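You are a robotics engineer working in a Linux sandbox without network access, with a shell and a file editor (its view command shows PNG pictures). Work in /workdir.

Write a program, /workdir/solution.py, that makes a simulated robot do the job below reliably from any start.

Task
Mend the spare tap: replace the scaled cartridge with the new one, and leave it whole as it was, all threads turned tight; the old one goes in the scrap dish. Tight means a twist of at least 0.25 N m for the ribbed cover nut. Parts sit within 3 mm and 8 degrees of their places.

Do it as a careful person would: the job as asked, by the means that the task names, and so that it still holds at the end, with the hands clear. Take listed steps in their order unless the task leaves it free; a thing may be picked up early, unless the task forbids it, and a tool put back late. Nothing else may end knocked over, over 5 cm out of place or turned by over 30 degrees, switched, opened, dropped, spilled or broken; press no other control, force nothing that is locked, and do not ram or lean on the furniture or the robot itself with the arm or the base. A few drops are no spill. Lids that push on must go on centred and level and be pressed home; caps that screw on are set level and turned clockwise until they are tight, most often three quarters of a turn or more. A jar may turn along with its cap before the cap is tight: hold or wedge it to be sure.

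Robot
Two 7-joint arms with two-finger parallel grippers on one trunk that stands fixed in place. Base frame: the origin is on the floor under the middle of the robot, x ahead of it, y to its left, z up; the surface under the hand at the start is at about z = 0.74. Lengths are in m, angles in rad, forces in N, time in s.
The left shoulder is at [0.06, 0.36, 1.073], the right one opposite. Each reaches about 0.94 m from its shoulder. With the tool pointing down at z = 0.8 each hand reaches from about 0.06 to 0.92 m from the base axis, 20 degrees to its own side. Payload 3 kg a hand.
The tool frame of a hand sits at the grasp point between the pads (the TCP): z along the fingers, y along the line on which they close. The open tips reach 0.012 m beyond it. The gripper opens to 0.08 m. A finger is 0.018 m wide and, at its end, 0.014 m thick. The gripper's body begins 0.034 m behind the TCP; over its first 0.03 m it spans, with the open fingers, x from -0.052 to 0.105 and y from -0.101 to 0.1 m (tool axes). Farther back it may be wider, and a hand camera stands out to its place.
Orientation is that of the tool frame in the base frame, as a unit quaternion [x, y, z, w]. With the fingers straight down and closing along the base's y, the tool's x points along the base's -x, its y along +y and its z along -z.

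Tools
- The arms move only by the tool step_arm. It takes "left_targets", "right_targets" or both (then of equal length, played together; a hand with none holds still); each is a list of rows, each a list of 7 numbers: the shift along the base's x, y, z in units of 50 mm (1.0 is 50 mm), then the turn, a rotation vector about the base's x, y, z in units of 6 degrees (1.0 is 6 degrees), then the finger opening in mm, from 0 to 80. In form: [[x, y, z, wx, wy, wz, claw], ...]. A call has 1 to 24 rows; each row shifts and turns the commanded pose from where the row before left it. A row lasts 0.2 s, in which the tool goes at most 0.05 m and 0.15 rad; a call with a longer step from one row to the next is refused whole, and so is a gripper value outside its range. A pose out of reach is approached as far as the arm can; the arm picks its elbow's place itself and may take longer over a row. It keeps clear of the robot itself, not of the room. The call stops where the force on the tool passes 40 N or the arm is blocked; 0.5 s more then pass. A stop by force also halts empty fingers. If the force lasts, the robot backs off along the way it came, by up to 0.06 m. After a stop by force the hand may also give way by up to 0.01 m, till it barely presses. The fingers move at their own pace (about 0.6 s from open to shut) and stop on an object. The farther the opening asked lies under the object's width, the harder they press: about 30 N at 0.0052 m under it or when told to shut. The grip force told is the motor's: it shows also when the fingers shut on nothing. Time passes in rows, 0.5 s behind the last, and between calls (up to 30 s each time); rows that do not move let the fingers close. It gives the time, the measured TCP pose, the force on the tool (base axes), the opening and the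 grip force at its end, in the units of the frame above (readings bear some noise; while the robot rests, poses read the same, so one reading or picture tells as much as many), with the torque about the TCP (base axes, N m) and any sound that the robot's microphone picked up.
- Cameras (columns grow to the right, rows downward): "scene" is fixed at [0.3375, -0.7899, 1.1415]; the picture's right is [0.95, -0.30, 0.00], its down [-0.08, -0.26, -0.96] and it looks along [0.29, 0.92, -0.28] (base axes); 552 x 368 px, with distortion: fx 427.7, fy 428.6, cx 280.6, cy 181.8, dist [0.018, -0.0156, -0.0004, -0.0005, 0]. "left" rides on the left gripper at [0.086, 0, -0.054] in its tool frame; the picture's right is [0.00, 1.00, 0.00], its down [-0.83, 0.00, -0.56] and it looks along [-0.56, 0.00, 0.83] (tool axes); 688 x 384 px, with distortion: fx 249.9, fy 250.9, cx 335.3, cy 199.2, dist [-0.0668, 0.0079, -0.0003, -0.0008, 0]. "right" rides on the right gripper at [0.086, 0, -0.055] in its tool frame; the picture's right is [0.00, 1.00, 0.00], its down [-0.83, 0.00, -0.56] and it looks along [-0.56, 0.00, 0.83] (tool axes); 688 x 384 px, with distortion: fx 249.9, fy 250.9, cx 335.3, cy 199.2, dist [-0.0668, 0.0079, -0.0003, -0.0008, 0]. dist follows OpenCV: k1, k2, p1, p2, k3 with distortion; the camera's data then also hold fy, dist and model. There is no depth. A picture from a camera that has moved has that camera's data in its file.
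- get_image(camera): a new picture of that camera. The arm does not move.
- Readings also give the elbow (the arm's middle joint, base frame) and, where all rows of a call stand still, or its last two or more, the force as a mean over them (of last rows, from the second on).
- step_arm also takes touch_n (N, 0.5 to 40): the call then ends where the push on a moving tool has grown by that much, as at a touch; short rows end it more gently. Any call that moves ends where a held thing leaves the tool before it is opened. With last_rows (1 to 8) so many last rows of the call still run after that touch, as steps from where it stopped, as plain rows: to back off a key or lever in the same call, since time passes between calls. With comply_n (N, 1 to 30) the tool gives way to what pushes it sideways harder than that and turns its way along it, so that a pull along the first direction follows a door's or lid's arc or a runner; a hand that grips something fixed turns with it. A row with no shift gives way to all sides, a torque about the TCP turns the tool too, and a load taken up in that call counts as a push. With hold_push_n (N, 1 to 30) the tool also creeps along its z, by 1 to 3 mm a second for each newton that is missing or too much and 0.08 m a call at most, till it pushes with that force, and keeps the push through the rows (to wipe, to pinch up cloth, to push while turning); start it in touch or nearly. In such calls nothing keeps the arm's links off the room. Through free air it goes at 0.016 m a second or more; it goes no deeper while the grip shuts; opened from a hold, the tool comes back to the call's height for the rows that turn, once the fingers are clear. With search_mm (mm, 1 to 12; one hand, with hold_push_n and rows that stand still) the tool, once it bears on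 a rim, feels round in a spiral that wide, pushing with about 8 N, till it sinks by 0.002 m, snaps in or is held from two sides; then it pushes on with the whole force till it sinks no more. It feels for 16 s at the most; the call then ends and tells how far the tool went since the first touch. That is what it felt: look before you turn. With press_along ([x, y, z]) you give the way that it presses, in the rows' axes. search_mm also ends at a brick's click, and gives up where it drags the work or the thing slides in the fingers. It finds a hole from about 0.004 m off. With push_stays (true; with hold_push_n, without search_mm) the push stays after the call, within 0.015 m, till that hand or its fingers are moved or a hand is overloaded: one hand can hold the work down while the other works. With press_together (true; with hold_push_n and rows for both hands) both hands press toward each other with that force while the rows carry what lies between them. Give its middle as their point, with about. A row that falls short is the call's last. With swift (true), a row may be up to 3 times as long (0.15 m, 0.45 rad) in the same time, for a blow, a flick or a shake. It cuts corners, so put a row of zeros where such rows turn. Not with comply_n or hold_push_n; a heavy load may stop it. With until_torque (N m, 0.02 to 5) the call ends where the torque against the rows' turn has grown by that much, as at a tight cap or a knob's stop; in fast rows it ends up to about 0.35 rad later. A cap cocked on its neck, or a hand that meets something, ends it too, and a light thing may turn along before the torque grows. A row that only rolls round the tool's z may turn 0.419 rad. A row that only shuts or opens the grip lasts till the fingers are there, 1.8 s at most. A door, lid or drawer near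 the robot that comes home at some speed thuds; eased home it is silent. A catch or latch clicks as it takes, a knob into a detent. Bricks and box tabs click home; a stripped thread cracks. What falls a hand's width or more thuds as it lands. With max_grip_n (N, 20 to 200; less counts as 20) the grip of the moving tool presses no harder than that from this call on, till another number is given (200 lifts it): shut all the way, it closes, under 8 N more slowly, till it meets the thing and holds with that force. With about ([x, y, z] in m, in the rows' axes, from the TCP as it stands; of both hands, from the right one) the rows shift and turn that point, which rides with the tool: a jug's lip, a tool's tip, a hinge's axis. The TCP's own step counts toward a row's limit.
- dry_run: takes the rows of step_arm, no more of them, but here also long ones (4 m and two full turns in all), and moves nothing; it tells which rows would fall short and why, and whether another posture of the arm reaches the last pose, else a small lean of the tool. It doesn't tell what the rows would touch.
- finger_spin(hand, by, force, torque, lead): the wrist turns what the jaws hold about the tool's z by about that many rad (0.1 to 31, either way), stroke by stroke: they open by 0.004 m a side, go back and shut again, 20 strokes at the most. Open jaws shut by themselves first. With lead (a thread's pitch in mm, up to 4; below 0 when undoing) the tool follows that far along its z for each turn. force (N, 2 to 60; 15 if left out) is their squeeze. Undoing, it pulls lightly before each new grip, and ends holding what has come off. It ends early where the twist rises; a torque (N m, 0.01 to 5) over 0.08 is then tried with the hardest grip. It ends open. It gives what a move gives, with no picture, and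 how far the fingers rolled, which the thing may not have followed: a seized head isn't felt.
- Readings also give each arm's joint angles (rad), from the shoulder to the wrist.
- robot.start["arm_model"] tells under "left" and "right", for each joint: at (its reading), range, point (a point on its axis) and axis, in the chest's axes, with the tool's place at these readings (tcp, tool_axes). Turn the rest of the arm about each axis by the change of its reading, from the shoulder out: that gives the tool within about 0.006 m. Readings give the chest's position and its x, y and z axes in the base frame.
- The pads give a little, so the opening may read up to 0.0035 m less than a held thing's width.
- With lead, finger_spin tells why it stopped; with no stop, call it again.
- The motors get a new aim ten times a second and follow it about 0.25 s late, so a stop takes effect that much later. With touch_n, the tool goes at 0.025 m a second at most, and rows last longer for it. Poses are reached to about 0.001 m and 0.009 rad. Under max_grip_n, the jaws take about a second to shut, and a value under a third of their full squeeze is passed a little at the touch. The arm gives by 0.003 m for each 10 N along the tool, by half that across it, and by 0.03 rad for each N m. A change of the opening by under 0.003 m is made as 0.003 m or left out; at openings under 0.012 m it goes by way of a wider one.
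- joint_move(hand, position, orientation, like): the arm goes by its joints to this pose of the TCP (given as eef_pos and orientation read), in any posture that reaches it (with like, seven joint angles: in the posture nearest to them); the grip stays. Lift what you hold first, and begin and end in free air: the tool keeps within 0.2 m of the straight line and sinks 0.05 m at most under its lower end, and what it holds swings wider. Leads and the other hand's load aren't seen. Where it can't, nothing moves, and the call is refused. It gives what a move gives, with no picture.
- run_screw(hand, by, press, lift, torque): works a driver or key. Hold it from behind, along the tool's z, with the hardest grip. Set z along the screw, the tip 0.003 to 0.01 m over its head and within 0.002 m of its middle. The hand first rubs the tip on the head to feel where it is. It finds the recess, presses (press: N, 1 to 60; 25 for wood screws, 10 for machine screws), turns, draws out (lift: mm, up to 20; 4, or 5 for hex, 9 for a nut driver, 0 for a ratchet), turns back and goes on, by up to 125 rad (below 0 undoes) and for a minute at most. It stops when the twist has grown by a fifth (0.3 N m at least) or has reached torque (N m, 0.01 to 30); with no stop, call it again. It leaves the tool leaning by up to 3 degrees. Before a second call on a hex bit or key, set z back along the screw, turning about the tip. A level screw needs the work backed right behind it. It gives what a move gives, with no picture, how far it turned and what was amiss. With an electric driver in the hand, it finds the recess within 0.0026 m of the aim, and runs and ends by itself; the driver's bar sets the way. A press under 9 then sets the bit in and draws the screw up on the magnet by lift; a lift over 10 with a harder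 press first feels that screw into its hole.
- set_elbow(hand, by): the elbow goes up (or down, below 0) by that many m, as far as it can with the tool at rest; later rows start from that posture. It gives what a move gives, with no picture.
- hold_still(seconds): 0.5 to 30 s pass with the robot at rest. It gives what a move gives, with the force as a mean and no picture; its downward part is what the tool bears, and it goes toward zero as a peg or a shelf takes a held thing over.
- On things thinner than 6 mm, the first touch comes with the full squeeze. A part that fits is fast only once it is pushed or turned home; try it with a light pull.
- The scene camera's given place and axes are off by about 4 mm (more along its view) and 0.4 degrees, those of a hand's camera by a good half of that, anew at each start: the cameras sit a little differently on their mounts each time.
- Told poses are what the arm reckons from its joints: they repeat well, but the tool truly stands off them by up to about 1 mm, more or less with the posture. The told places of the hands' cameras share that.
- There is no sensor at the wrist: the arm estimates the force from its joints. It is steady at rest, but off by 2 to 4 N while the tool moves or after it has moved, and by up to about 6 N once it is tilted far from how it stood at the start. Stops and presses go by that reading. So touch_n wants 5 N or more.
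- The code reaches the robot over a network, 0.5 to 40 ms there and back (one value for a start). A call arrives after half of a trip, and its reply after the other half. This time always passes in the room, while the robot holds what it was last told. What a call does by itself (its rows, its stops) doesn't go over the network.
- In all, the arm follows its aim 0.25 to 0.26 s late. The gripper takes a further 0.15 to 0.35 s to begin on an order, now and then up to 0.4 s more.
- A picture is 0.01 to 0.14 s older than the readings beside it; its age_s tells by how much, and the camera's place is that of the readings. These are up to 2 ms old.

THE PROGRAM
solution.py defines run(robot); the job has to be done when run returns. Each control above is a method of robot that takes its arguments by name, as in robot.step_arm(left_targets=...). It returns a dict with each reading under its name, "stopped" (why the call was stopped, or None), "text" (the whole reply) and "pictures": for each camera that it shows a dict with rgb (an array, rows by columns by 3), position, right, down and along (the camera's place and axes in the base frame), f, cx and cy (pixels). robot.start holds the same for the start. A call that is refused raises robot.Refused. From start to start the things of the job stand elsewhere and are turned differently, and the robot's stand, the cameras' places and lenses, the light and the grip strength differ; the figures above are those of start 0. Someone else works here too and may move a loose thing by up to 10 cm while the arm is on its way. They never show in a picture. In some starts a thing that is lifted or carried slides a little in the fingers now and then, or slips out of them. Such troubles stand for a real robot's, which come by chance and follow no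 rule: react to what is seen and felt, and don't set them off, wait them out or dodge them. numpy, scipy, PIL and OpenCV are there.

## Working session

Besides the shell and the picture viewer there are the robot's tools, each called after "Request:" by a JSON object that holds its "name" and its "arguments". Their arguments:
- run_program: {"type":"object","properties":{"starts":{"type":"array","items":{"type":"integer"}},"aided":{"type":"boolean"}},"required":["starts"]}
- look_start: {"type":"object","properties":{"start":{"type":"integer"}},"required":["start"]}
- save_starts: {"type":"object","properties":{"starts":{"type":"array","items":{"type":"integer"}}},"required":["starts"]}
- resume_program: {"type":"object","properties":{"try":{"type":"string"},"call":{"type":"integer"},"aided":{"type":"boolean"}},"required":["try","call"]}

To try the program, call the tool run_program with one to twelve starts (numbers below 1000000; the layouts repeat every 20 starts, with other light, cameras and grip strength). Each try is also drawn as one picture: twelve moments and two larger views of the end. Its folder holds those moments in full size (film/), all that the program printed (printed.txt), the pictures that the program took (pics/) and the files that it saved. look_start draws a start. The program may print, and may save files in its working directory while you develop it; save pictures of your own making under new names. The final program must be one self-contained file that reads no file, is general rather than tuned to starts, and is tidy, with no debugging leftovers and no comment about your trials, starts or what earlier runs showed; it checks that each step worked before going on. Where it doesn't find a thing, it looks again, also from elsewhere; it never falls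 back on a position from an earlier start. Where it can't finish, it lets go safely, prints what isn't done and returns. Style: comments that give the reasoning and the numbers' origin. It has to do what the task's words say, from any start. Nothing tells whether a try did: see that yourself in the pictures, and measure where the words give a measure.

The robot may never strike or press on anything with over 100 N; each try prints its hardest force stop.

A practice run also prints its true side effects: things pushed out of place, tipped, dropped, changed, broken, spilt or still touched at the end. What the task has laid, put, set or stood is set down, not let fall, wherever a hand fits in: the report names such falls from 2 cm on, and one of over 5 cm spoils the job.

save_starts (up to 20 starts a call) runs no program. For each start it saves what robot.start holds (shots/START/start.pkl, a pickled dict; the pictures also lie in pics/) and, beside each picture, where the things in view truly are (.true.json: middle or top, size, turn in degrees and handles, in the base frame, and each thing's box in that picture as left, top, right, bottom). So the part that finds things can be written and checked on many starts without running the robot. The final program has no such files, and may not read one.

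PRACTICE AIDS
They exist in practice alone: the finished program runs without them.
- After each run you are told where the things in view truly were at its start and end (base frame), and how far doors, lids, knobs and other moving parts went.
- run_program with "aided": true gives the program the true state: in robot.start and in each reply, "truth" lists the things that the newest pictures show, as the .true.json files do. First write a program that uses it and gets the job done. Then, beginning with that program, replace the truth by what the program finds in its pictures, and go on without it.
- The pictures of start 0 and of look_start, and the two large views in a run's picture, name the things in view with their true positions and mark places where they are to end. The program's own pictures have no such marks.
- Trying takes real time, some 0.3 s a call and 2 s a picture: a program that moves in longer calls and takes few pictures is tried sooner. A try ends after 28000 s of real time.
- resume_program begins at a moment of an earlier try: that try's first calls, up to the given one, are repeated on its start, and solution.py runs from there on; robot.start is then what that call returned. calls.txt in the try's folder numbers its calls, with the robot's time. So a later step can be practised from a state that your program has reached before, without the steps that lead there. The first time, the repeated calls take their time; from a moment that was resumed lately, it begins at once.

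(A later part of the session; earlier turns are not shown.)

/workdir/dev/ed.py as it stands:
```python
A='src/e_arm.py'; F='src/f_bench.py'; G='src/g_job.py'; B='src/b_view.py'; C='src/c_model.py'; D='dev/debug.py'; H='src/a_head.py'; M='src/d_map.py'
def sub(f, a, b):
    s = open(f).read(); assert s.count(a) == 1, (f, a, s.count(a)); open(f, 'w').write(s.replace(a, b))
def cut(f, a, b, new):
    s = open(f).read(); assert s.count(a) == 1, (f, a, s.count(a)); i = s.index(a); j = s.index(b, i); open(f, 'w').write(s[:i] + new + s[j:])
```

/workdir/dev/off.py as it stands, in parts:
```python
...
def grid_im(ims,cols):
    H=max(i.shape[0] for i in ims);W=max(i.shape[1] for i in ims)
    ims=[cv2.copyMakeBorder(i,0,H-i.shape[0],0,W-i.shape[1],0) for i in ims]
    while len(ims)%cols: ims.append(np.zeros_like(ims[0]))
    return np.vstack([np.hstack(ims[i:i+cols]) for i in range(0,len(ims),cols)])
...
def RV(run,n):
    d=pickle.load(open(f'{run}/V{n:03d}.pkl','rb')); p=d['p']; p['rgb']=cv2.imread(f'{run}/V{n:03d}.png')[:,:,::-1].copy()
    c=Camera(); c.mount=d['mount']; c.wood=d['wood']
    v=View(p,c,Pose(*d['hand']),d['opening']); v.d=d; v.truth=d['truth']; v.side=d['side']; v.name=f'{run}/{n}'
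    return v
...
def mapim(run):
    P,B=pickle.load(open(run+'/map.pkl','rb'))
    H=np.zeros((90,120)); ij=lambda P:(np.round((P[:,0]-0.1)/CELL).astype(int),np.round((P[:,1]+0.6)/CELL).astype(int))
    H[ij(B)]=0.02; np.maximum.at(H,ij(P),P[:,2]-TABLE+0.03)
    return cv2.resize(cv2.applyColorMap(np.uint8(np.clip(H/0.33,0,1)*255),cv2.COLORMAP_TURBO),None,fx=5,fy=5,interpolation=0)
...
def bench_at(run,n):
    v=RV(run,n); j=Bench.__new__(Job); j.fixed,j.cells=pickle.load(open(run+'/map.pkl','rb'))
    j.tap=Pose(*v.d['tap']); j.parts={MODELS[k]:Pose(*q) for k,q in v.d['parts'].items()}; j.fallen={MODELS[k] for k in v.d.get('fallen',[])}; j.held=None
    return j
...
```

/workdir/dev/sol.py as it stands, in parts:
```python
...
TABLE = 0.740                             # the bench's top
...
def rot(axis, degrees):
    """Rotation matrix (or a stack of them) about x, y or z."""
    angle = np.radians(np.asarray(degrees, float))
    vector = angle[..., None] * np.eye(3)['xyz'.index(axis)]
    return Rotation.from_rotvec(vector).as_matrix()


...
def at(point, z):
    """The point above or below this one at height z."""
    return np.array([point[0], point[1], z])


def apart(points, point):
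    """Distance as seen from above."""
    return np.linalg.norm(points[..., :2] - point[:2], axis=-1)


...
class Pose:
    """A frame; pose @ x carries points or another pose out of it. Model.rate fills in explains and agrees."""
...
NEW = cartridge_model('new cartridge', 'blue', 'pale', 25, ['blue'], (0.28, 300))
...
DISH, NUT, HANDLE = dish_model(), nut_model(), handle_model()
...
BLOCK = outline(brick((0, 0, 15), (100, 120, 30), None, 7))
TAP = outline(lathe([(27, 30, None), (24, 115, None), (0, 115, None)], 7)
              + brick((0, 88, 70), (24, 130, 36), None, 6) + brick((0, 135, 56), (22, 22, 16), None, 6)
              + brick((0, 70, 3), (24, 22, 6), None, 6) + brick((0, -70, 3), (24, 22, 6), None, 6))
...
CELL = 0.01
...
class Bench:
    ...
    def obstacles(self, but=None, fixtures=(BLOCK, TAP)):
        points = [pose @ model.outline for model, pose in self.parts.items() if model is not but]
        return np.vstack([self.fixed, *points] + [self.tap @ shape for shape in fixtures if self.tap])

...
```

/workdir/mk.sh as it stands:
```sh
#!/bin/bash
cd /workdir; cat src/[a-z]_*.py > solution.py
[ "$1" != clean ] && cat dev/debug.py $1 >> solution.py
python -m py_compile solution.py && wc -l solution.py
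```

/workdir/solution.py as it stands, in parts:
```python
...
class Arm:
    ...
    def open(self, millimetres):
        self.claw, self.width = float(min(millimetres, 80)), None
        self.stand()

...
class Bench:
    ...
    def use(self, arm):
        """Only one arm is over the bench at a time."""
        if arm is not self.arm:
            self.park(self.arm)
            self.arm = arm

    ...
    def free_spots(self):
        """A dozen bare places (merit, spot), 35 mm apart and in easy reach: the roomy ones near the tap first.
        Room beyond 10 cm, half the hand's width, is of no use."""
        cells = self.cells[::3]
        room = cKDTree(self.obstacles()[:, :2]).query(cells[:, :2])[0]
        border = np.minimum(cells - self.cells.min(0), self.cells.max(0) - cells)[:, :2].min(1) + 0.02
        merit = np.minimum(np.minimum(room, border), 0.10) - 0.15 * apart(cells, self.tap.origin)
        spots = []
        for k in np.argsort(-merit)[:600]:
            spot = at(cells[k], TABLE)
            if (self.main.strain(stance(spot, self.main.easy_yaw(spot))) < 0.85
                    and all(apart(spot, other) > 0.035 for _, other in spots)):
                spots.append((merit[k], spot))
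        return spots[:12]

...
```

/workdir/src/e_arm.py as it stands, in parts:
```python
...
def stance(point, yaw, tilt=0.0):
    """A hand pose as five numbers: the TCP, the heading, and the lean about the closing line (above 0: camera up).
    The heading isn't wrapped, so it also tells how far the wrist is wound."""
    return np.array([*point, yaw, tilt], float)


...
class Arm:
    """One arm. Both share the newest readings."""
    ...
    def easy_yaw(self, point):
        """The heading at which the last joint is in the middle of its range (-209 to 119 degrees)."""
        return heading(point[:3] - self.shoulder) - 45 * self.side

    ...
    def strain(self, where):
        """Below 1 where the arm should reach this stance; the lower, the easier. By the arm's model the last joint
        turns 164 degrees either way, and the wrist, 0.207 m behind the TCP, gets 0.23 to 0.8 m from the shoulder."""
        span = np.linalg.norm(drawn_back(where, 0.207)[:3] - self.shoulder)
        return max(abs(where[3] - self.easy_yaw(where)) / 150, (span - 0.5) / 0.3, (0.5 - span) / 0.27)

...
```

Request:
{"name": "run_program", "arguments": {"starts": [250,251,252,253,254,255,256,257,258,259]}}

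```text
start 250: the program ran to its end; ended at 640 s after 403 calls; force stops 0; side effects: none; picture: runs/057_start250/film.png
truly, at the start (base frame, m): new cartridge middle [0.381, 0.062, 0.774], turned -88.0 degrees; ribbed cover nut middle [0.518, 0.024, 0.852], turned -90.0 degrees; tap handle middle [0.479, 0.024, 0.892], turned -90.0 degrees; scrap dish top [0.467, -0.12, 0.744], turned 73.0 degrees; filter housing middle [0.553, 0.319, 0.8], turned 90.0 degrees; filter housing middle [0.623, 0.409, 0.8], turned 90.0 degrees; filter housing middle [0.503, 0.409, 0.8], turned 90.0 degrees; leaflet middle [0.723, 0.042, 0.873], turned -89.0 degrees; scrap dish middle [0.467, -0.12, 0.751], turned -107.0 degrees
truly, at the end (base frame, m): ribbed cover nut middle [0.518, 0.024, 0.852], turned -99.0 degrees; tap handle middle [0.479, 0.024, 0.892], turned -90.0 degrees; scaled cartridge middle [0.468, -0.121, 0.778], turned -165.0 degrees; scrap dish top [0.467, -0.12, 0.744], turned 73.0 degrees; swan-neck spout middle [0.35, 0.386, 0.833], turned -90.0 degrees; inlet elbow middle [0.386, 0.436, 0.769], turned -90.0 degrees; vent stopper middle [0.378, 0.484, 0.764], turned -90.0 degrees; filter housing middle [0.503, 0.409, 0.8], turned 90.0 degrees; fitting stand middle [0.378, 0.434, 0.752], turned -90.0 degrees; red tea towel middle [0.528, -0.564, 0.763], its own corners [[0.494, -0.48, 0.741], [0.435, -0.569, 0.742], [0.495, -0.685, 0.754], [0.663, -0.484, 0.741]], 19% lying open; filter housing middle [0.553, 0.319, 0.8], turned 90.0 degrees; filter housing middle [0.623, 0.409, 0.8], turned 90.0 degrees; sealing ring middle [0.378, 0.716, 0.758], turned 90.0 degrees
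The cover nut stands a twist of 0.62 N m.
The tap is mended.

start 251: the program ran to its end; ended at 741 s after 468 calls; force stops 0; side effects: none; picture: runs/057_start251/film.png
truly, at the start (base frame, m): new cartridge middle [0.661, 0.044, 0.774], turned -160.0 degrees; ribbed cover nut middle [0.618, 0.124, 0.852], turned -90.0 degrees; tap handle middle [0.579, 0.124, 0.892], turned -90.0 degrees; scrap dish top [0.519, 0.021, 0.744], turned 55.0 degrees; scrap dish middle [0.519, 0.021, 0.751], turned -125.0 degrees; swan-neck spout middle [0.45, 0.486, 0.833], turned -90.0 degrees; filter housing middle [0.653, 0.419, 0.8], turned 90.0 degrees
truly, at the end (base frame, m): ribbed cover nut middle [0.618, 0.124, 0.852], turned 123.0 degrees; tap handle middle [0.579, 0.124, 0.892], turned -90.0 degrees; scaled cartridge middle [0.519, 0.021, 0.778], turned -6.0 degrees; scrap dish top [0.519, 0.021, 0.744], turned 55.0 degrees; swan-neck spout middle [0.45, 0.486, 0.833], turned -90.0 degrees; filter housing middle [0.603, 0.509, 0.8], turned 90.0 degrees
The cover nut stands a twist of 0.67 N m.
The tap is mended.

start 252: the program ran to its end; ended at 899 s after 598 calls; force stops 0; side effects: tap handle on the floor; picture: runs/057_start252/film.png
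truly, at the start (base frame, m): new cartridge middle [0.575, 0.118, 0.774], turned 125.0 degrees; ribbed cover nut middle [0.518, -0.076, 0.852], turned -90.0 degrees; tap handle middle [0.479, -0.076, 0.892], turned -90.0 degrees; scrap dish top [0.418, 0.053, 0.744], turned -91.0 degrees; filter housing middle [0.623, 0.309, 0.8], turned 90.0 degrees; filter housing middle [0.553, 0.219, 0.8], turned 90.0 degrees; filter housing middle [0.503, 0.309, 0.8], turned 90.0 degrees; swan-neck spout middle [0.35, 0.286, 0.833], turned -90.0 degrees
truly, at the end (base frame, m): new cartridge middle [0.516, -0.076, 0.859], turned -91.0 degrees; ribbed cover nut middle [0.518, -0.076, 0.852], turned 169.0 degrees; tap handle middle [0.195, -0.523, 0.023], turned -50.0 degrees; scaled cartridge middle [0.415, 0.055, 0.778], turned -86.0 degrees; scrap dish top [0.418, 0.053, 0.744], turned -91.0 degrees; swan-neck spout middle [0.35, 0.286, 0.833], turned -90.0 degrees; flow knob middle [0.378, 0.479, 0.75], turned 90.0 degrees; sealing ring middle [0.378, 0.616, 0.758], turned 90.0 degrees; inlet elbow middle [0.386, 0.336, 0.769], turned -90.0 degrees; filter housing middle [0.503, 0.309, 0.8], turned 90.0 degrees; fitting stand middle [0.378, 0.334, 0.752], turned -90.0 degrees; sealing ring middle [0.378, 0.704, 0.758], turned 90.0 degrees
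The scaled cartridge has slipped from the fingers.
The scaled cartridge has slipped from the fingers.
The cover nut stands a twist of 0.42 N m.
The handle has slipped from the fingers.
The handle has slipped from the fingers.
The handle is nowhere to be seen.
Not done: press the handle on; see that no fall has upset the dish.

start 253: the program ran to its end; ended at 654 s after 417 calls; force stops 0; side effects: none; picture: runs/057_start253/film.png
truly, at the start (base frame, m): new cartridge middle [0.534, 0.207, 0.774], turned 178.0 degrees; ribbed cover nut middle [0.468, 0.024, 0.852], turned -90.0 degrees; tap handle middle [0.429, 0.024, 0.892], turned -90.0 degrees; scrap dish top [0.391, -0.122, 0.744], turned 56.0 degrees; filter housing middle [0.573, 0.409, 0.8], turned 90.0 degrees; filter housing middle [0.503, 0.319, 0.8], turned 90.0 degrees; filter housing middle [0.453, 0.409, 0.8], turned 90.0 degrees; scrap dish middle [0.391, -0.122, 0.751], turned -124.0 degrees; swan-neck spout middle [0.3, 0.386, 0.833], turned -90.0 degrees
truly, at the end (base frame, m): ribbed cover nut middle [0.468, 0.024, 0.852], turned 155.0 degrees; tap handle middle [0.429, 0.023, 0.892], turned -89.0 degrees; scaled cartridge middle [0.39, -0.12, 0.778], turned -146.0 degrees; scrap dish top [0.391, -0.122, 0.744], turned 56.0 degrees; swan-neck spout middle [0.3, 0.386, 0.833], turned -90.0 degrees; filter housing middle [0.453, 0.409, 0.8], turned 90.0 degrees; red tea towel middle [0.478, -0.564, 0.763], its own corners [[0.444, -0.48, 0.741], [0.386, -0.569, 0.742], [0.445, -0.685, 0.754], [0.613, -0.484, 0.741]], 19% lying open; filter housing middle [0.503, 0.319, 0.8], turned 90.0 degrees; filter housing middle [0.573, 0.409, 0.8], turned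 90.0 degrees
The cover nut stands a twist of 0.86 N m.
The tap is mended.

start 254: the program ran to its end; ended at 626 s after 402 calls; force stops 0; side effects: none; picture: runs/057_start254/film.png
truly, at the start (base frame, m): new cartridge middle [0.334, -0.126, 0.774], turned 129.0 degrees; ribbed cover nut middle [0.518, -0.126, 0.852], turned -90.0 degrees; tap handle middle [0.479, -0.126, 0.892], turned -90.0 degrees; scrap dish top [0.398, -0.237, 0.744], turned 101.0 degrees; filter housing middle [0.553, 0.169, 0.8], turned 90.0 degrees; swan-neck spout middle [0.35, 0.236, 0.833], turned -90.0 degrees; filter housing middle [0.503, 0.259, 0.8], turned 90.0 degrees; filter housing middle [0.623, 0.259, 0.8], turned 90.0 degrees; leaflet middle [0.798, -0.046, 0.873], turned -81.0 degrees
truly, at the end (base frame, m): ribbed cover nut middle [0.518, -0.126, 0.852], turned 131.0 degrees; tap handle middle [0.479, -0.125, 0.892], turned -91.0 degrees; scaled cartridge middle [0.397, -0.239, 0.778], turned -40.0 degrees; scrap dish top [0.398, -0.237, 0.744], turned 101.0 degrees; flow knob middle [0.378, 0.429, 0.75], turned 90.0 degrees; swan-neck spout middle [0.35, 0.236, 0.833], turned -90.0 degrees; vent stopper middle [0.378, 0.334, 0.764], turned -90.0 degrees; sealing ring middle [0.378, 0.654, 0.758], turned 90.0 degrees; inlet elbow middle [0.386, 0.286, 0.769], turned -90.0 degrees; ring rest middle [0.378, 0.654, 0.748], turned -90.0 degrees; filter housing middle [0.503, 0.259, 0.8], turned 90.0 degrees
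The cover nut stands a twist of 0.78 N m.
The tap is mended.

start 255: the program ran to its end; ended at 668 s after 418 calls; force stops 0; side effects: none; picture: runs/057_start255/film.png
truly, at the start (base frame, m): new cartridge middle [0.536, 0.085, 0.774], turned 143.0 degrees; ribbed cover nut middle [0.518, -0.076, 0.852], turned -90.0 degrees; tap handle middle [0.479, -0.076, 0.892], turned -90.0 degrees; scrap dish top [0.397, -0.054, 0.744], turned 13.0 degrees; filter housing middle [0.553, 0.219, 0.8], turned 90.0 degrees; filter housing middle [0.623, 0.309, 0.8], turned 90.0 degrees; filter housing middle [0.503, 0.309, 0.8], turned 90.0 degrees; swan-neck spout middle [0.35, 0.286, 0.833], turned -90.0 degrees; leaflet middle [0.683, -0.063, 0.873], turned -92.0 degrees; inlet elbow middle [0.386, 0.336, 0.769], turned -90.0 degrees; vent stopper middle [0.378, 0.384, 0.764], turned -90.0 degrees; fitting stand middle [0.378, 0.334, 0.752], turned -90.0 degrees
truly, at the end (base frame, m): ribbed cover nut middle [0.518, -0.076, 0.852], turned -32.0 degrees; tap handle middle [0.479, -0.076, 0.892], turned -90.0 degrees; scaled cartridge middle [0.395, -0.055, 0.778], turned -51.0 degrees; scrap dish top [0.397, -0.054, 0.744], turned 13.0 degrees; swan-neck spout middle [0.35, 0.286, 0.833], turned -90.0 degrees; vent stopper middle [0.378, 0.384, 0.764], turned -90.0 degrees; inlet elbow middle [0.386, 0.336, 0.769], turned -90.0 degrees; filter housing middle [0.503, 0.309, 0.8], turned 90.0 degrees; fitting stand middle [0.378, 0.334, 0.752], turned -90.0 degrees
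The cover nut stands a twist of 0.61 N m.
The tap is mended.

start 256: the program ran to its end; ended at 647 s after 409 calls; force stops 0; side effects: none; picture: runs/057_start256/film.png
truly, at the start (base frame, m): new cartridge middle [0.365, 0.194, 0.774], turned 21.0 degrees; ribbed cover nut middle [0.468, 0.024, 0.852], turned -90.0 degrees; tap handle middle [0.429, 0.024, 0.892], turned -90.0 degrees; scrap dish top [0.351, -0.071, 0.744], turned 104.0 degrees; filter housing middle [0.503, 0.319, 0.8], turned 90.0 degrees; filter housing middle [0.573, 0.409, 0.8], turned 90.0 degrees; filter housing middle [0.453, 0.409, 0.8], turned 90.0 degrees; swan-neck spout middle [0.3, 0.386, 0.833], turned -90.0 degrees; leaflet middle [0.713, 0.067, 0.873], turned -90.0 degrees; inlet elbow middle [0.336, 0.436, 0.769], turned -90.0 degrees; fitting stand middle [0.328, 0.434, 0.752], turned -90.0 degrees; vent stopper middle [0.328, 0.484, 0.764], turned -90.0 degrees
truly, at the end (base frame, m): ribbed cover nut middle [0.468, 0.024, 0.852], turned -65.0 degrees; tap handle middle [0.429, 0.024, 0.89], turned -90.0 degrees; scaled cartridge middle [0.352, -0.071, 0.778], turned -26.0 degrees; scrap dish top [0.351, -0.071, 0.744], turned 104.0 degrees; swan-neck spout middle [0.3, 0.386, 0.833], turned -90.0 degrees; filter housing middle [0.453, 0.409, 0.8], turned 90.0 degrees; inlet elbow middle [0.336, 0.436, 0.769], turned -90.0 degrees; vent stopper middle [0.328, 0.484, 0.764], turned -90.0 degrees; flow knob middle [0.328, 0.579, 0.75], turned 90.0 degrees; fitting stand middle [0.328, 0.434, 0.752], turned -90.0 degrees; red tea towel middle [0.478, -0.564, 0.763], its own corners [[0.444, -0.48, 0.741], [0.386, -0.569, 0.742],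 [0.445, -0.685, 0.754], [0.613, -0.484, 0.741]], 19% lying open; filter housing middle [0.503, 0.319, 0.8], turned 90.0 degrees; filter housing middle [0.573, 0.409, 0.8], turned 90.0 degrees; sealing ring middle [0.328, 0.716, 0.758], turned 90.0 degrees
The cover nut stands a twist of 0.80 N m.
The tap is mended.

start 257: the program ran to its end; ended at 699 s after 430 calls; force stops 0; side effects: none; picture: runs/057_start257/film.png
truly, at the start (base frame, m): new cartridge middle [0.375, -0.062, 0.774], turned -156.0 degrees; ribbed cover nut middle [0.468, -0.126, 0.852], turned -90.0 degrees; tap handle middle [0.429, -0.126, 0.892], turned -90.0 degrees; scrap dish top [0.354, -0.221, 0.744], turned 102.0 degrees; leaflet middle [0.677, -0.028, 0.873], turned -100.0 degrees; filter housing middle [0.503, 0.169, 0.8], turned 90.0 degrees; filter housing middle [0.573, 0.259, 0.8], turned 90.0 degrees; filter housing middle [0.453, 0.259, 0.8], turned 90.0 degrees
truly, at the end (base frame, m): new cartridge middle [0.467, -0.126, 0.859], turned -89.0 degrees; ribbed cover nut middle [0.468, -0.126, 0.852], turned 12.0 degrees; tap handle middle [0.429, -0.126, 0.892], turned -90.0 degrees; scaled cartridge middle [0.353, -0.221, 0.778], turned -140.0 degrees; scrap dish top [0.354, -0.221, 0.744], turned 102.0 degrees; flow knob middle [0.328, 0.429, 0.75], turned 90.0 degrees; swan-neck spout middle [0.3, 0.236, 0.833], turned -90.0 degrees; vent stopper middle [0.328, 0.334, 0.764], turned -90.0 degrees; sealing ring middle [0.328, 0.654, 0.758], turned 90.0 degrees; filter housing middle [0.453, 0.259, 0.8], turned 90.0 degrees; inlet elbow middle [0.336, 0.286, 0.769], turned -90.0 degrees; ring rest middle [0.328, 0.654, 0.748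], turned -90.0 degrees
The cover nut stands a twist of 0.50 N m.
The tap is mended.

start 258: the program ran to its end; ended at 629 s after 399 calls; force stops 0; side effects: none; picture: runs/057_start258/film.png
truly, at the start (base frame, m): new cartridge middle [0.523, 0.207, 0.774], turned 128.0 degrees; ribbed cover nut middle [0.568, 0.024, 0.852], turned -90.0 degrees; tap handle middle [0.529, 0.024, 0.892], turned -90.0 degrees; scrap dish top [0.411, -0.111, 0.744], turned 103.0 degrees; filter housing middle [0.603, 0.319, 0.8], turned 90.0 degrees; swan-neck spout middle [0.4, 0.386, 0.833], turned -90.0 degrees; filter housing middle [0.553, 0.409, 0.8], turned 90.0 degrees; filter housing middle [0.673, 0.409, 0.8], turned 90.0 degrees; inlet elbow middle [0.436, 0.436, 0.769], turned -90.0 degrees; leaflet middle [0.84, 0.122, 0.873], turned -79.0 degrees
truly, at the end (base frame, m): ribbed cover nut middle [0.568, 0.024, 0.852], turned 87.0 degrees; tap handle middle [0.529, 0.024, 0.892], turned -90.0 degrees; scaled cartridge middle [0.409, -0.111, 0.778], turned -83.0 degrees; scrap dish top [0.411, -0.111, 0.744], turned 103.0 degrees; swan-neck spout middle [0.4, 0.386, 0.833], turned -90.0 degrees; filter housing middle [0.553, 0.409, 0.8], turned 90.0 degrees
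The cover nut stands a twist of 0.93 N m.
The tap is mended.

start 259: the program ran to its end; ended at 637 s after 394 calls; force stops 0; side effects: none; picture: runs/057_start259/film.png
truly, at the start (base frame, m): new cartridge middle [0.592, -0.02, 0.774], turned -127.0 degrees; ribbed cover nut middle [0.468, 0.024, 0.852], turned -90.0 degrees; tap handle middle [0.429, 0.024, 0.892], turned -90.0 degrees; scrap dish top [0.335, -0.074, 0.744], turned 125.0 degrees; filter housing middle [0.503, 0.319, 0.8], turned 90.0 degrees; filter housing middle [0.573, 0.409, 0.8], turned 90.0 degrees; filter housing middle [0.453, 0.409, 0.8], turned 90.0 degrees; leaflet middle [0.762, 0.021, 0.873], turned -94.0 degrees
truly, at the end (base frame, m): new cartridge middle [0.467, 0.024, 0.859], turned -90.0 degrees; ribbed cover nut middle [0.468, 0.024, 0.852], turned 133.0 degrees; tap handle middle [0.43, 0.025, 0.891], turned -91.0 degrees; scaled cartridge middle [0.336, -0.074, 0.778], turned -135.0 degrees; scrap dish top [0.335, -0.074, 0.744], turned 125.0 degrees; swan-neck spout middle [0.3, 0.386, 0.833], turned -90.0 degrees; filter housing middle [0.453, 0.409, 0.8], turned 90.0 degrees; inlet elbow middle [0.336, 0.436, 0.769], turned -90.0 degrees; vent stopper middle [0.328, 0.484, 0.764], turned -90.0 degrees; fitting stand middle [0.328, 0.434, 0.752], turned -90.0 degrees; red tea towel middle [0.478, -0.564, 0.763], its own corners [[0.444, -0.48, 0.741], [0.386, -0.569, 0.742], [0.445, -0.685, 0.754], [0.613, -0.484, 0.741]], 19% lying open; filter housing middle [0.503, 0.319, 0.8], turned 90.0 degrees; filter housing middle [0.573, 0.409, 0.8], turned 90.0 degrees; sealing ring middle [0.328, 0.716, 0.758], turned 90.0 degrees
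The cover nut stands a twist of 0.92 N m.
The tap is mended.
```

```bash
cd /workdir && N=30 dev/S 252; grep -n -E 'held$|!!|<<|turn_over|pick\(|set_down|inspect|grip\(0.0(44|09|35)|press_handle|scrap_old|-> P' runs/057_start252/log.txt | sed -E 's/ E \[.*J \[.*\]//; s/ F\[.*T[-0-9.]+//; s/  +/ /g' | cut -c1-150 | awk -F: '$1>60' | cut -d: -f2- | head -120
```

```text
== 252 899s l0.0) Not done: press the handle on; see that no fall has upset the dish.
 289 << stopped stopped in row 4 (left hand): the held thing left the tool [0.4909, -0.0412, 0.9448]
 289 !! set_down Slipped()
 333 << stopped stopped in row 6 (left hand): the held thing left the tool [0.5182, -0.0758, 0.9302]
 333 !! pick Slipped()
 687 !! reach left hand out of reach, approached as far as the arm can: row 1
 700 << stopped stopped in row 5 (left hand): the held thing left the tool [0.4297, -0.2002, 0.9004]
 734 turn_over(handle)
 801 << stopped stopped in row 4 (left hand): the held thing left the tool [0.3894, -0.157, 0.8736]
 802 << heard: thud, thud
   c 0.4; s 0.7; s 0.7; s 0.9; s 1.0; s 0.8; wi 0.6; n 0.8; c 6.6; tw 0.42 ; c 0.6; h -8.7; h -6.1; 
 253 scrap_old()
 253 inspect(scrap dish, [422.1 51.5 751. ])
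 258 -> P([416.6 55.6 740. ] y89.2 l0.0 ag0.99 ex8345 []) 
 270 pick(scaled cartridge)
 270 plan_pick(scaled cartridge, P([518. -75.7 825.2] y-179.6 l0.0)) -> [0.0738,left,..] 
 285 grip(0.009) -> True @[517.9 -76. 888.1 -89.4 -0.1] op8.4 g31.7
 287 set_down([[-0.007379,[427.2 33.4 744. ]],[-0.0066,[416.2 33.6 744. ]],..], 0.000917, 0.008)
 289 << stopped stopped in row 4 (left hand): the held thing left the tool; the commanded pose is now the measured one [0.4909, -0.0412, 0.9448]
 289 !! set_down Slipped()
 289 !! scrap_old Slipped()
 301 scrap_old()
 301 inspect(scrap dish, [416.6 55.6 751. ])
 306 -> P([416.5 54.8 740. ] y89.3 l0.0 ag1.00 ex8312 []) 
 318 pick(scaled cartridge)
 318 plan_pick(scaled cartridge, P([518. -75.7 825.4] y-179.6 l0.0)) -> [0.0738,left,..] 
 331 grip(0.009) -> True @[517.9 -75.9 888.9 -89.5 0.2] op8.4 g31.8
 333 << stopped stopped in row 6 (left hand): the held thing left the tool; the commanded pose is now the measured one [0.5182, -0.0758, 0.9302]
 333 !! pick Slipped()
 333 !! scrap_old Slipped()
 346 scrap_old()
 346 inspect(scrap dish, [416.5 54.8 751. ])
 350 -> P([416.4 54.8 740. ] y89.4 l0.0 ag1.00 ex8332 []) 
 363 pick(scaled cartridge)
 363 plan_pick(scaled cartridge, P([518. -75.7 825.3] y-179.6 l0.0)) -> [0.0738,left,..] 
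 378 grip(0.009) -> True @[517.7 -75.4 888.2 -89.6 0. ] op8.4 g31.9
 380 set_down([[-0.007379,[427.2 32.7 744. ]],[-0.0066,[416.2 32.8 744. ]],..], 0.0005723, 0.008)
 384 ~~ left [416.1 55.5 835.8 -85.2 -0.1] held
 391 scrap_old()
 391 inspect(scrap dish, [416.4 54.8 751. ])
 395 -> P([418.3 55.1 740. ] y89.0 l0.0 ag0.66 ex5505 []) 
 395 inspect(scaled cartridge, [416.3 54.6 791.5])
 400 -> P([415.8 54.5 744. ] y7.4 l0.0 ag0.51 ex571 []) 
 400 inspect(new cartridge, [573.9 116.4 765. ])
 407 -> P([574.1 116.4 740. ] y36.0 l0.0 ag0.73 ex929 []) 
 407 pick(new cartridge, )
 407 plan_pick(new cartridge, P([574.1 116.4 740. ] y36.0 l0.0 ag0.73 ex929 [])) -> [0.0006657,left,..] 
 424 grip(0.009) -> True @[ 574.2 116.2 805.3 -144.3 15. ] op8.4 g32.4
 425 set_down([[0.06492,[600. 70. 740.]],[0.06425,[580. 100. 740.]],..], 15)
 428 ~~ left [ 600. 70.4 835.4 -133. 15.1] held
 435 inspect(new cartridge, [599.4 70.4 765.4])
 439 -> P([599.3 70.6 740. ] y48.0 l0.0 ag0.76 ex927 []) 
 439 pick(new cartridge, )
 439 plan_pick(new cartridge, P([599.3 70.6 740. ] y48.0 l0.0 ag0.76 ex927 [])) -> [0.0738,left,..] 
 454 grip(0.009) -> True @[ 599.6 70.1 803.4 -132.4 0.1] op8.5 g31.7
 461 ~~ left [518.4 -75.5 930.9 -0.2 -0.1] held
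 480 inspect(cover nut, [ 380. -110.5 754.4])
 486 -> P([ 379.5 -111.2 740. ] y0.0 l0.0 ag0.94 ex1664 []) 
 486 pick(cover nut, )
 486 plan_pick(cover nut, P([ 379.5 -111.2 740. ] y0.0 l0.0 ag0.94 ex1664 [])) -> [0.0708,left,..] 
 514 ~~ left [518. -75.4 930.7 11.3 0. ] held
 641 << stopped stopped in row 14 (left hand): the torque grew by the amount asked; the commanded pose is now the measured one [0.5181, -0.0753, 0
 675 press_handle_on()
 675 inspect(handle, [ 414.9 -200.4 764. ])
 680 -> P([ 430. -200.6 740. ] y179.7 l0.0 ag0.88 ex3368 []) 
 680 pick(handle, )
 680 plan_pick(handle, P([ 430. -200.6 740. ] y179.7 l0.0 ag0.88 ex3368 [])) -> [0.0648,left,..] 
 687 !! reach left hand out of reach, approached as far as the arm can: row 1
 698 grip(0.044) -> True @[ 429.8 -200.5 759.2 0. -0.1] op43.7 g32.4
 700 << stopped stopped in row 5 (left hand): the held thing left the tool; the commanded pose is now the measured one [0.4297, -0.2002, 0.9004]
 700 !! press_handle_on Slipped()
 711 inspect(handle, [ 429.8 -200.1 900.4])
 727 -> P([ 374.2 -194.6 748.8] y175.9 l25.0 ag0.64 ex2320 []) 
 727 press_handle_on()
 727 inspect(handle, [ 350.5 -192.9 764.2])
 734 -> P([ 374.3 -194.8 748.8] y175.9 l25.0 ag0.63 ex2259 []) 
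 734 turn_over(handle)
 734 pick(handle, )
 734 plan_pick(handle, P([ 374.3 -194.8 748.8] y175.9 l25.0 ag0.63 ex2259 [])) -> [0.06583,left,..] 
 757 grip(0.044) -> True @[ 371. -194.5 759.8 -184.5 -0.2] op44.0 g32.3
 758 set_down([[0.07323,[ 390. -200. 740.]],[0.06721,[ 370. -110. 740.]],..], -18)
 764 ~~ left [ 390.5 -157.9 784.6 -89.4 -17.9] held
 771 press_handle_on()
 771 inspect(handle, [ 390.8 -176.7 764.9])
 778 -> P([ 390.3 -157.1 740. ] y-87.5 l0.0 ag0.78 ex2844 []) 
 778 pick(handle, )
 778 plan_pick(handle, P([ 390.3 -157.1 740. ] y-87.5 l0.0 ag0.78 ex2844 [])) -> [0.05835,left,..] 
 799 grip(0.044) -> True @[ 389.9 -156.9 759.1 -87.2 -0.2] op43.7 g32.6
 801 << stopped stopped in row 4 (left hand): the held thing left the tool; the commanded pose is now the measured one [0.3894, -0.157, 0.8736]
 801 !! press_handle_on Slipped()
 802 << heard: thud, thud
 813 inspect(handle, [ 389.5 -157. 873.7])
```

View /workdir/runs/057_start252/film.png

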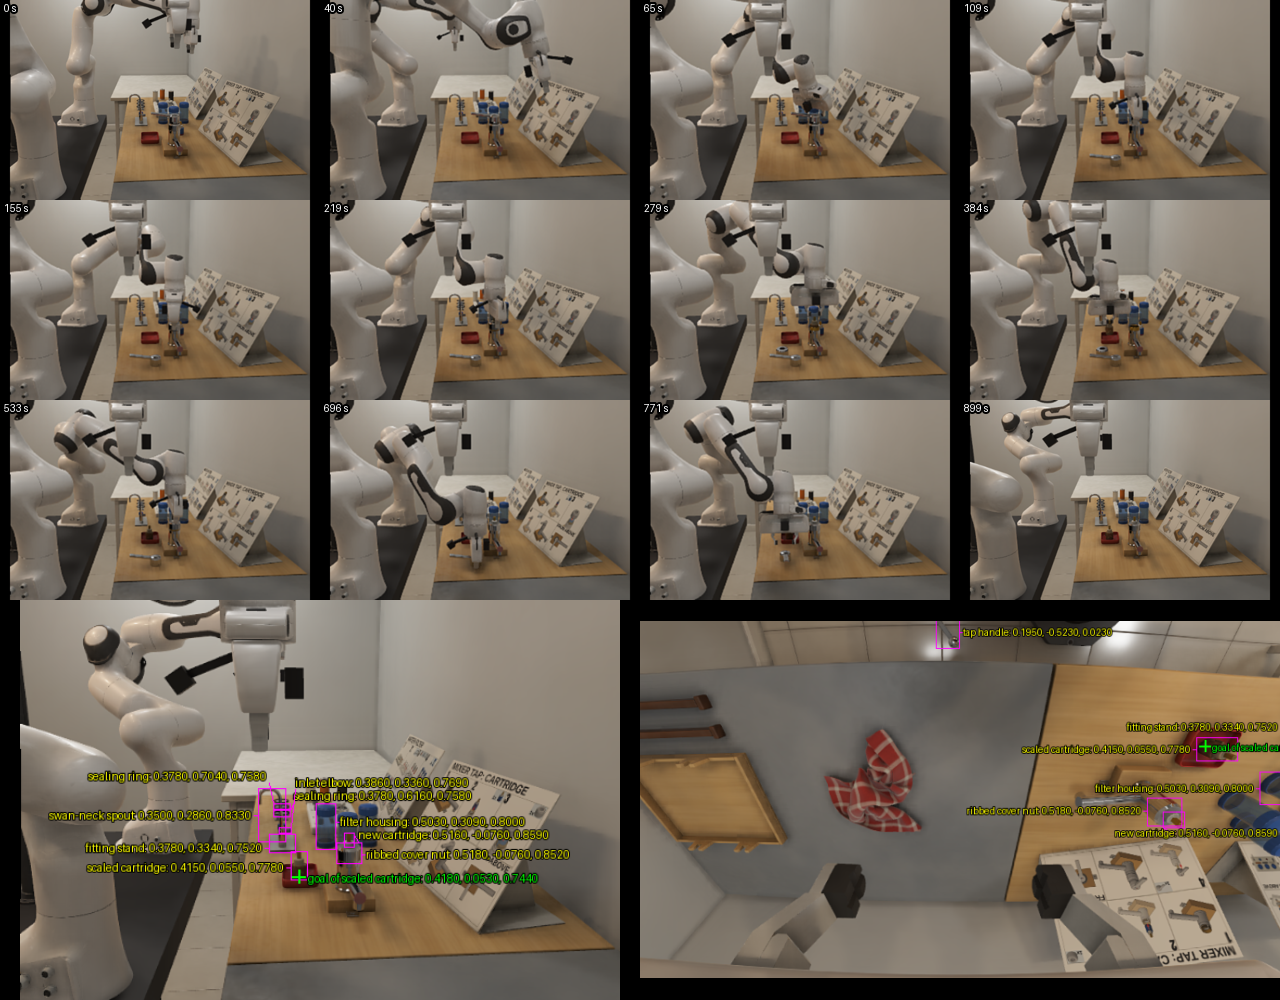

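```bash
cd /workdir && cat > /tmp/t4.py <<'EOF'
import sys,re; sys.path.insert(0,'/workdir/dev')
from off import *
ims=[]
for run in sorted(glob.glob('/workdir/runs/05[67]_*')):
    j=bench_at(run,15); lo,hi=j.cells.min(0)-0.02,j.cells.max(0)+0.02
    out=[]
    im=mapim(run); px=lambda p:(int((p[1]+0.6)/CELL*5),int((p[0]-0.1)/CELL*5))
    for m,c in ((HANDLE,(255,255,255)),(NUT,(0,255,255)),(NEW,(255,128,0)),(DISH,(0,0,255)),(None,(0,255,0))):
        P=(j.parts[m]@m.outline) if m else np.vstack([j.tap@TAP,j.tap@BLOCK])
        for p in P: cv2.circle(im,px(p),1,c,-1)
        if m in (HANDLE,NUT):
            p=j.parts[m].origin; out.append('%s front %.0f right %.0f'%(m.name,(p[0]-lo[0])*100,(p[1]-lo[1])*100))
    print(run[-3:],out, 'tap front %.0f'%((j.tap.origin[0]-lo[0])*100))
    ims.append(cv2.resize(im[50:420,100:600],None,fx=0.55,fy=0.55,interpolation=cv2.INTER_AREA))
cv2.imwrite('v/a.png',grid_im(ims,5))
EOF
python /tmp/t4.py
```

```text
Traceback (most recent call last):
  File "/tmp/t4.py", line 9, in <module>
    P=(j.parts[m]@m.outline) if m else np.vstack([j.tap@TAP,j.tap@BLOCK])
       ~~~~~~~^^^
KeyError: <sol.Model object at 0x7f8c6cfe8190>
```

View /workdir/v/a.png

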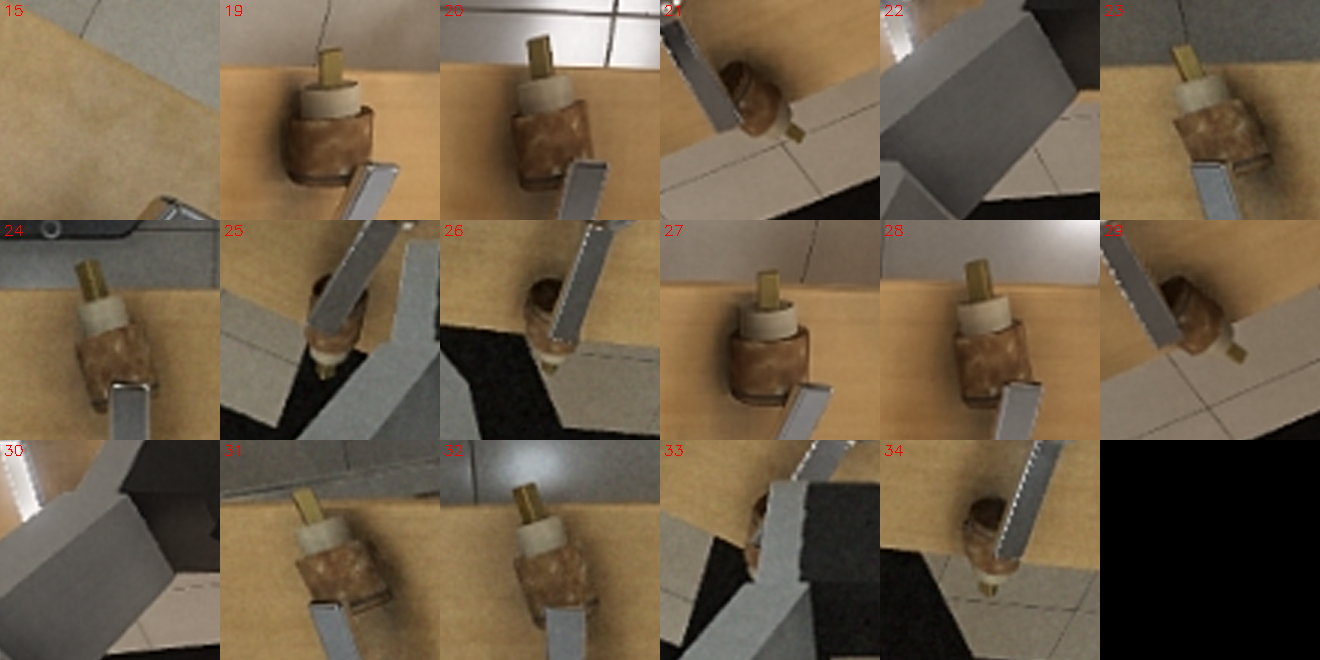

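```bash
cd /workdir && sed -i 's/j=bench_at(run,15);/j=bench_at(run,15); j.parts[DISH]=bench_at(run,12).parts[DISH];/' /tmp/t4.py && python /tmp/t4.py
```

```text
240 ['handle front 14 right 23', 'cover nut front 15 right 38'] tap front 25
241 ['handle front 15 right 11', 'cover nut front 21 right 41'] tap front 24
242 ['handle front 32 right 40', 'cover nut front 12 right 38'] tap front 24
243 ['handle front 14 right 24', 'cover nut front 9 right 34'] tap front 24
244 ['handle front 20 right 39', 'cover nut front 35 right 38'] tap front 24
245 ['handle front 20 right 39', 'cover nut front 9 right 25'] tap front 24
246 ['handle front 37 right 40', 'cover nut front 15 right 40'] tap front 24
247 ['handle front 14 right 25', 'cover nut front 33 right 39'] tap front 25
248 ['handle front 23 right 39', 'cover nut front 37 right 10'] tap front 25
249 ['handle front 21 right 41', 'cover nut front 36 right 10'] tap front 25
250 ['handle front 22 right 41', 'cover nut front 8 right 17'] tap front 24Traceback (most recent call last):
  File "/tmp/t4.py", line 9, in <module>
    P=(j.parts[m]@m.outline) if m else np.vstack([j.tap@TAP,j.tap@BLOCK])
       ~~~~~~~^^^
KeyError: <sol.Model object at 0x7fdce05cb380>
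```

View /workdir/v/a.png

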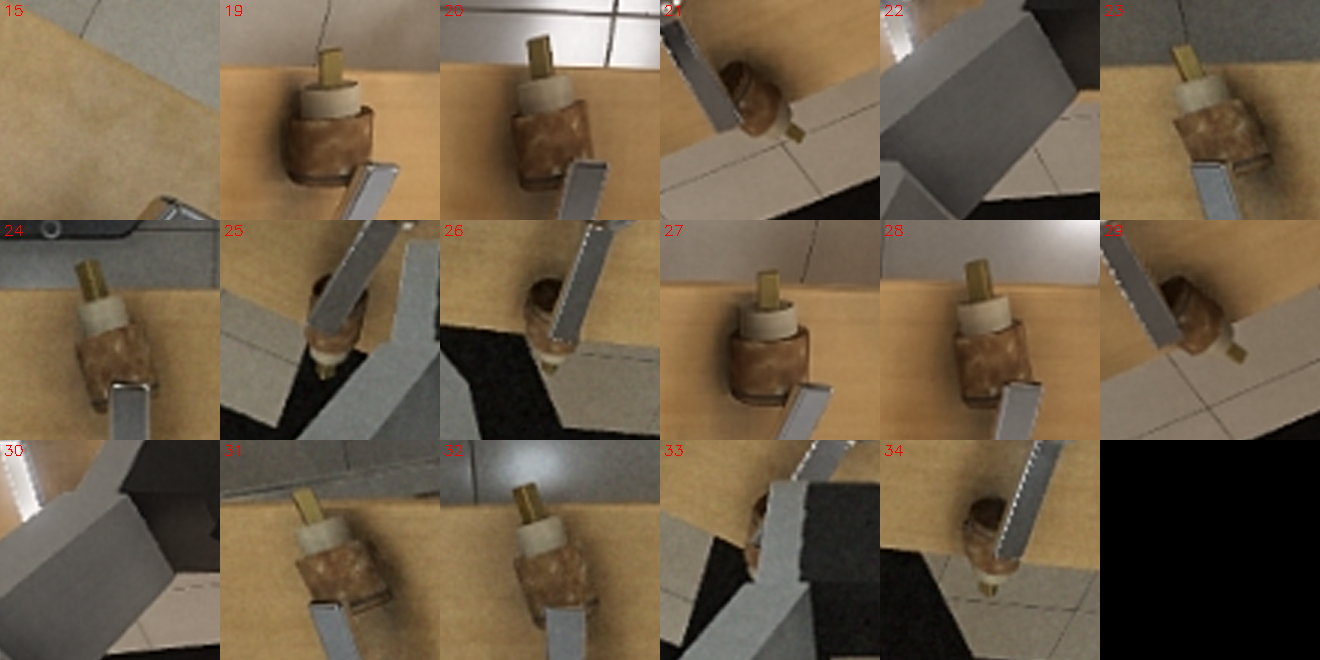

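```bash
cd /workdir && cat > /tmp/t5.py <<'EOF'
import sys,re; sys.path.insert(0,'/workdir/dev')
from off import *
def best(j,w):
    cells=j.cells[::3]
    room=cKDTree(j.obstacles()[:,:2]).query(cells[:,:2])[0]
    border=np.minimum(cells-j.cells.min(0),j.cells.max(0)-cells)[:,:2].min(1)+0.02
    merit=np.minimum(np.minimum(room,border/w),0.10)-0.15*apart(cells,j.tap.origin)
    for k in np.argsort(-merit):
        s=at(cells[k],TABLE)
        if j.main.strain(stance(s,j.main.easy_yaw(s)))<0.85: return s,room[k],border[k],apart(s,j.tap.origin)
for run in sorted(glob.glob('/workdir/runs/05[67]_*')):
    out=[]
    for w in (1,1.5,2):
        j=bench_at(run,12); new=next(b.parts[NEW] for b in map(lambda n:bench_at(run,n),range(15,22)) if NEW in b.parts); j.parts[NEW]=new
        side=RV(run,12).side; a=Arm.__new__(Arm); a.side=1 if side=='left' else -1; a.shoulder=np.array([0.06,0.36*a.side,1.073]); j.main=a
        j.parts.pop(HANDLE); s,r,b,d=best(j,w); j.parts[HANDLE]=Pose(rot('z',180),s)
        j.parts.pop(NUT); s2,r2,b2,d2=best(j,w)
        out.append('H r%2.0f b%2.0f d%2.0f N r%2.0f b%2.0f d%2.0f'%tuple(100*np.array([r,b,d,r2,b2,d2])))
    print(run[-3:],' | '.join(out))
EOF
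python /tmp/t5.py
```

```text
240 H r10 b10 d15 N r10 b16 d18 | H r10 b16 d18 N r 8 b12 d13 | H r 9 b18 d17 N r 7 b13 d12
241 H r10 b11 d18 N r10 b22 d18 | H r10 b22 d18 N r 7 b12 d15 | H r10 b22 d18 N r 7 b14 d15
242 H r10 b33 d17 N r10 b11 d17 | H r10 b33 d17 N r 9 b14 d18 | H r10 b33 d17 N r 7 b23 d12
243 H r10 b 9 d15 N r 9 b26 d17 | H r 9 b26 d17 N r 8 b12 d16 | H r 9 b26 d17 N r 8 b14 d15
244 H r10 b30 d18 N r10 b10 d18 | H r10 b30 d18 N r 8 b30 d15 | H r10 b30 d18 N r 8 b30 d15
245 H r10 b16 d18 N r 9 b10 d14 | H r10 b16 d18 N r 8 b24 d13 | H r 9 b18 d18 N r 8 b24 d13
246 H r10 b12 d18 N r10 b29 d18 | H r10 b29 d18 N r 8 b12 d16 | H r10 b29 d18 N r 7 b31 d14
247 H r10 b10 d15 N r10 b10 d18 | H r11 b33 d18 N r 9 b15 d16 | H r11 b33 d18 N r 8 b23 d13
248 H r10 b21 d18 N r 9 b10 d19 | H r10 b21 d18 N r 9 b13 d17 | H r10 b21 d18 N r 8 b32 d16
249 H r10 b16 d17 N r 9 b10 d18 | H r10 b16 d17 N r 9 b28 d18 | H r10 b22 d18 N r 8 b15 d15
250 H r10 b18 d18 N r 8 b 8 d17 | H r10 b18 d18 N r 7 b28 d15 | H r10 b19 d18 N r 7 b28 d15
251 H r10 b12 d18 N r 9 b23 d17 | H r10 b16 d17 N r 9 b27 d17 | H r10 b22 d18 N r 7 b13 d14
252 H r10 b11 d18 N r 8 b10 d14 | H r 8 b11 d13 N r 7 b23 d12 | H r 7 b23 d12 N r 7 b34 d16
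253 H r10 b16 d18 N r10 b10 d17 | H r10 b16 d18 N r 8 b15 d15 | H r10 b19 d20 N r 8 b18 d14
254 H r11 b17 d18 N r10 b11 d17 | H r11 b17 d18 N r10 b31 d19 | H r10 b21 d19 N r 9 b32 d18
255 H r10 b15 d21 N r 9 b11 d20 | H r10 b15 d21 N r 8 b12 d18 | H r 8 b17 d21 N r 7 b14 d16
256 H r 9 b10 d15 N r 9 b28 d17 | H r 9 b28 d17 N r 8 b12 d13 | H r 9 b28 d17 N r 7 b13 d13
257 H r10 b20 d19 N r 8 b30 d16 | H r10 b20 d19 N r 8 b30 d16 | H r10 b20 d19 N r 8 b30 d16
258 H r10 b10 d18 N r 9 b28 d18 | H r 9 b28 d18 N r 8 b13 d16 | H r 9 b28 d18 N r 7 b22 d12
259 H r10 b11 d17 N r10 b33 d17 | H r10 b18 d18 N r10 b33 d17 | H r10 b33 d17 N r 7 b29 d14
```

```bash
cd /workdir && cat > /tmp/e3.py <<'EOF'
exec(open('dev/ed.py').read())
sub(F, """        Room beyond 10 cm, half the hand's width, is of no use.\"\"\"""",
"""        Room beyond 10 cm, half the hand's width, is of no use. The bench's edge is kept half as far again, since
        what goes over it is lost.\"\"\"""")
sub(F, "np.minimum(np.minimum(room, border), 0.10)", "np.minimum(np.minimum(room, border / 1.5), 0.10)")
EOF
python /tmp/e3.py && ./mk.sh clean && cp solution.py dev/final_5.py && ./mk.sh
```

```text
1694 solution.py
1780 solution.py
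```

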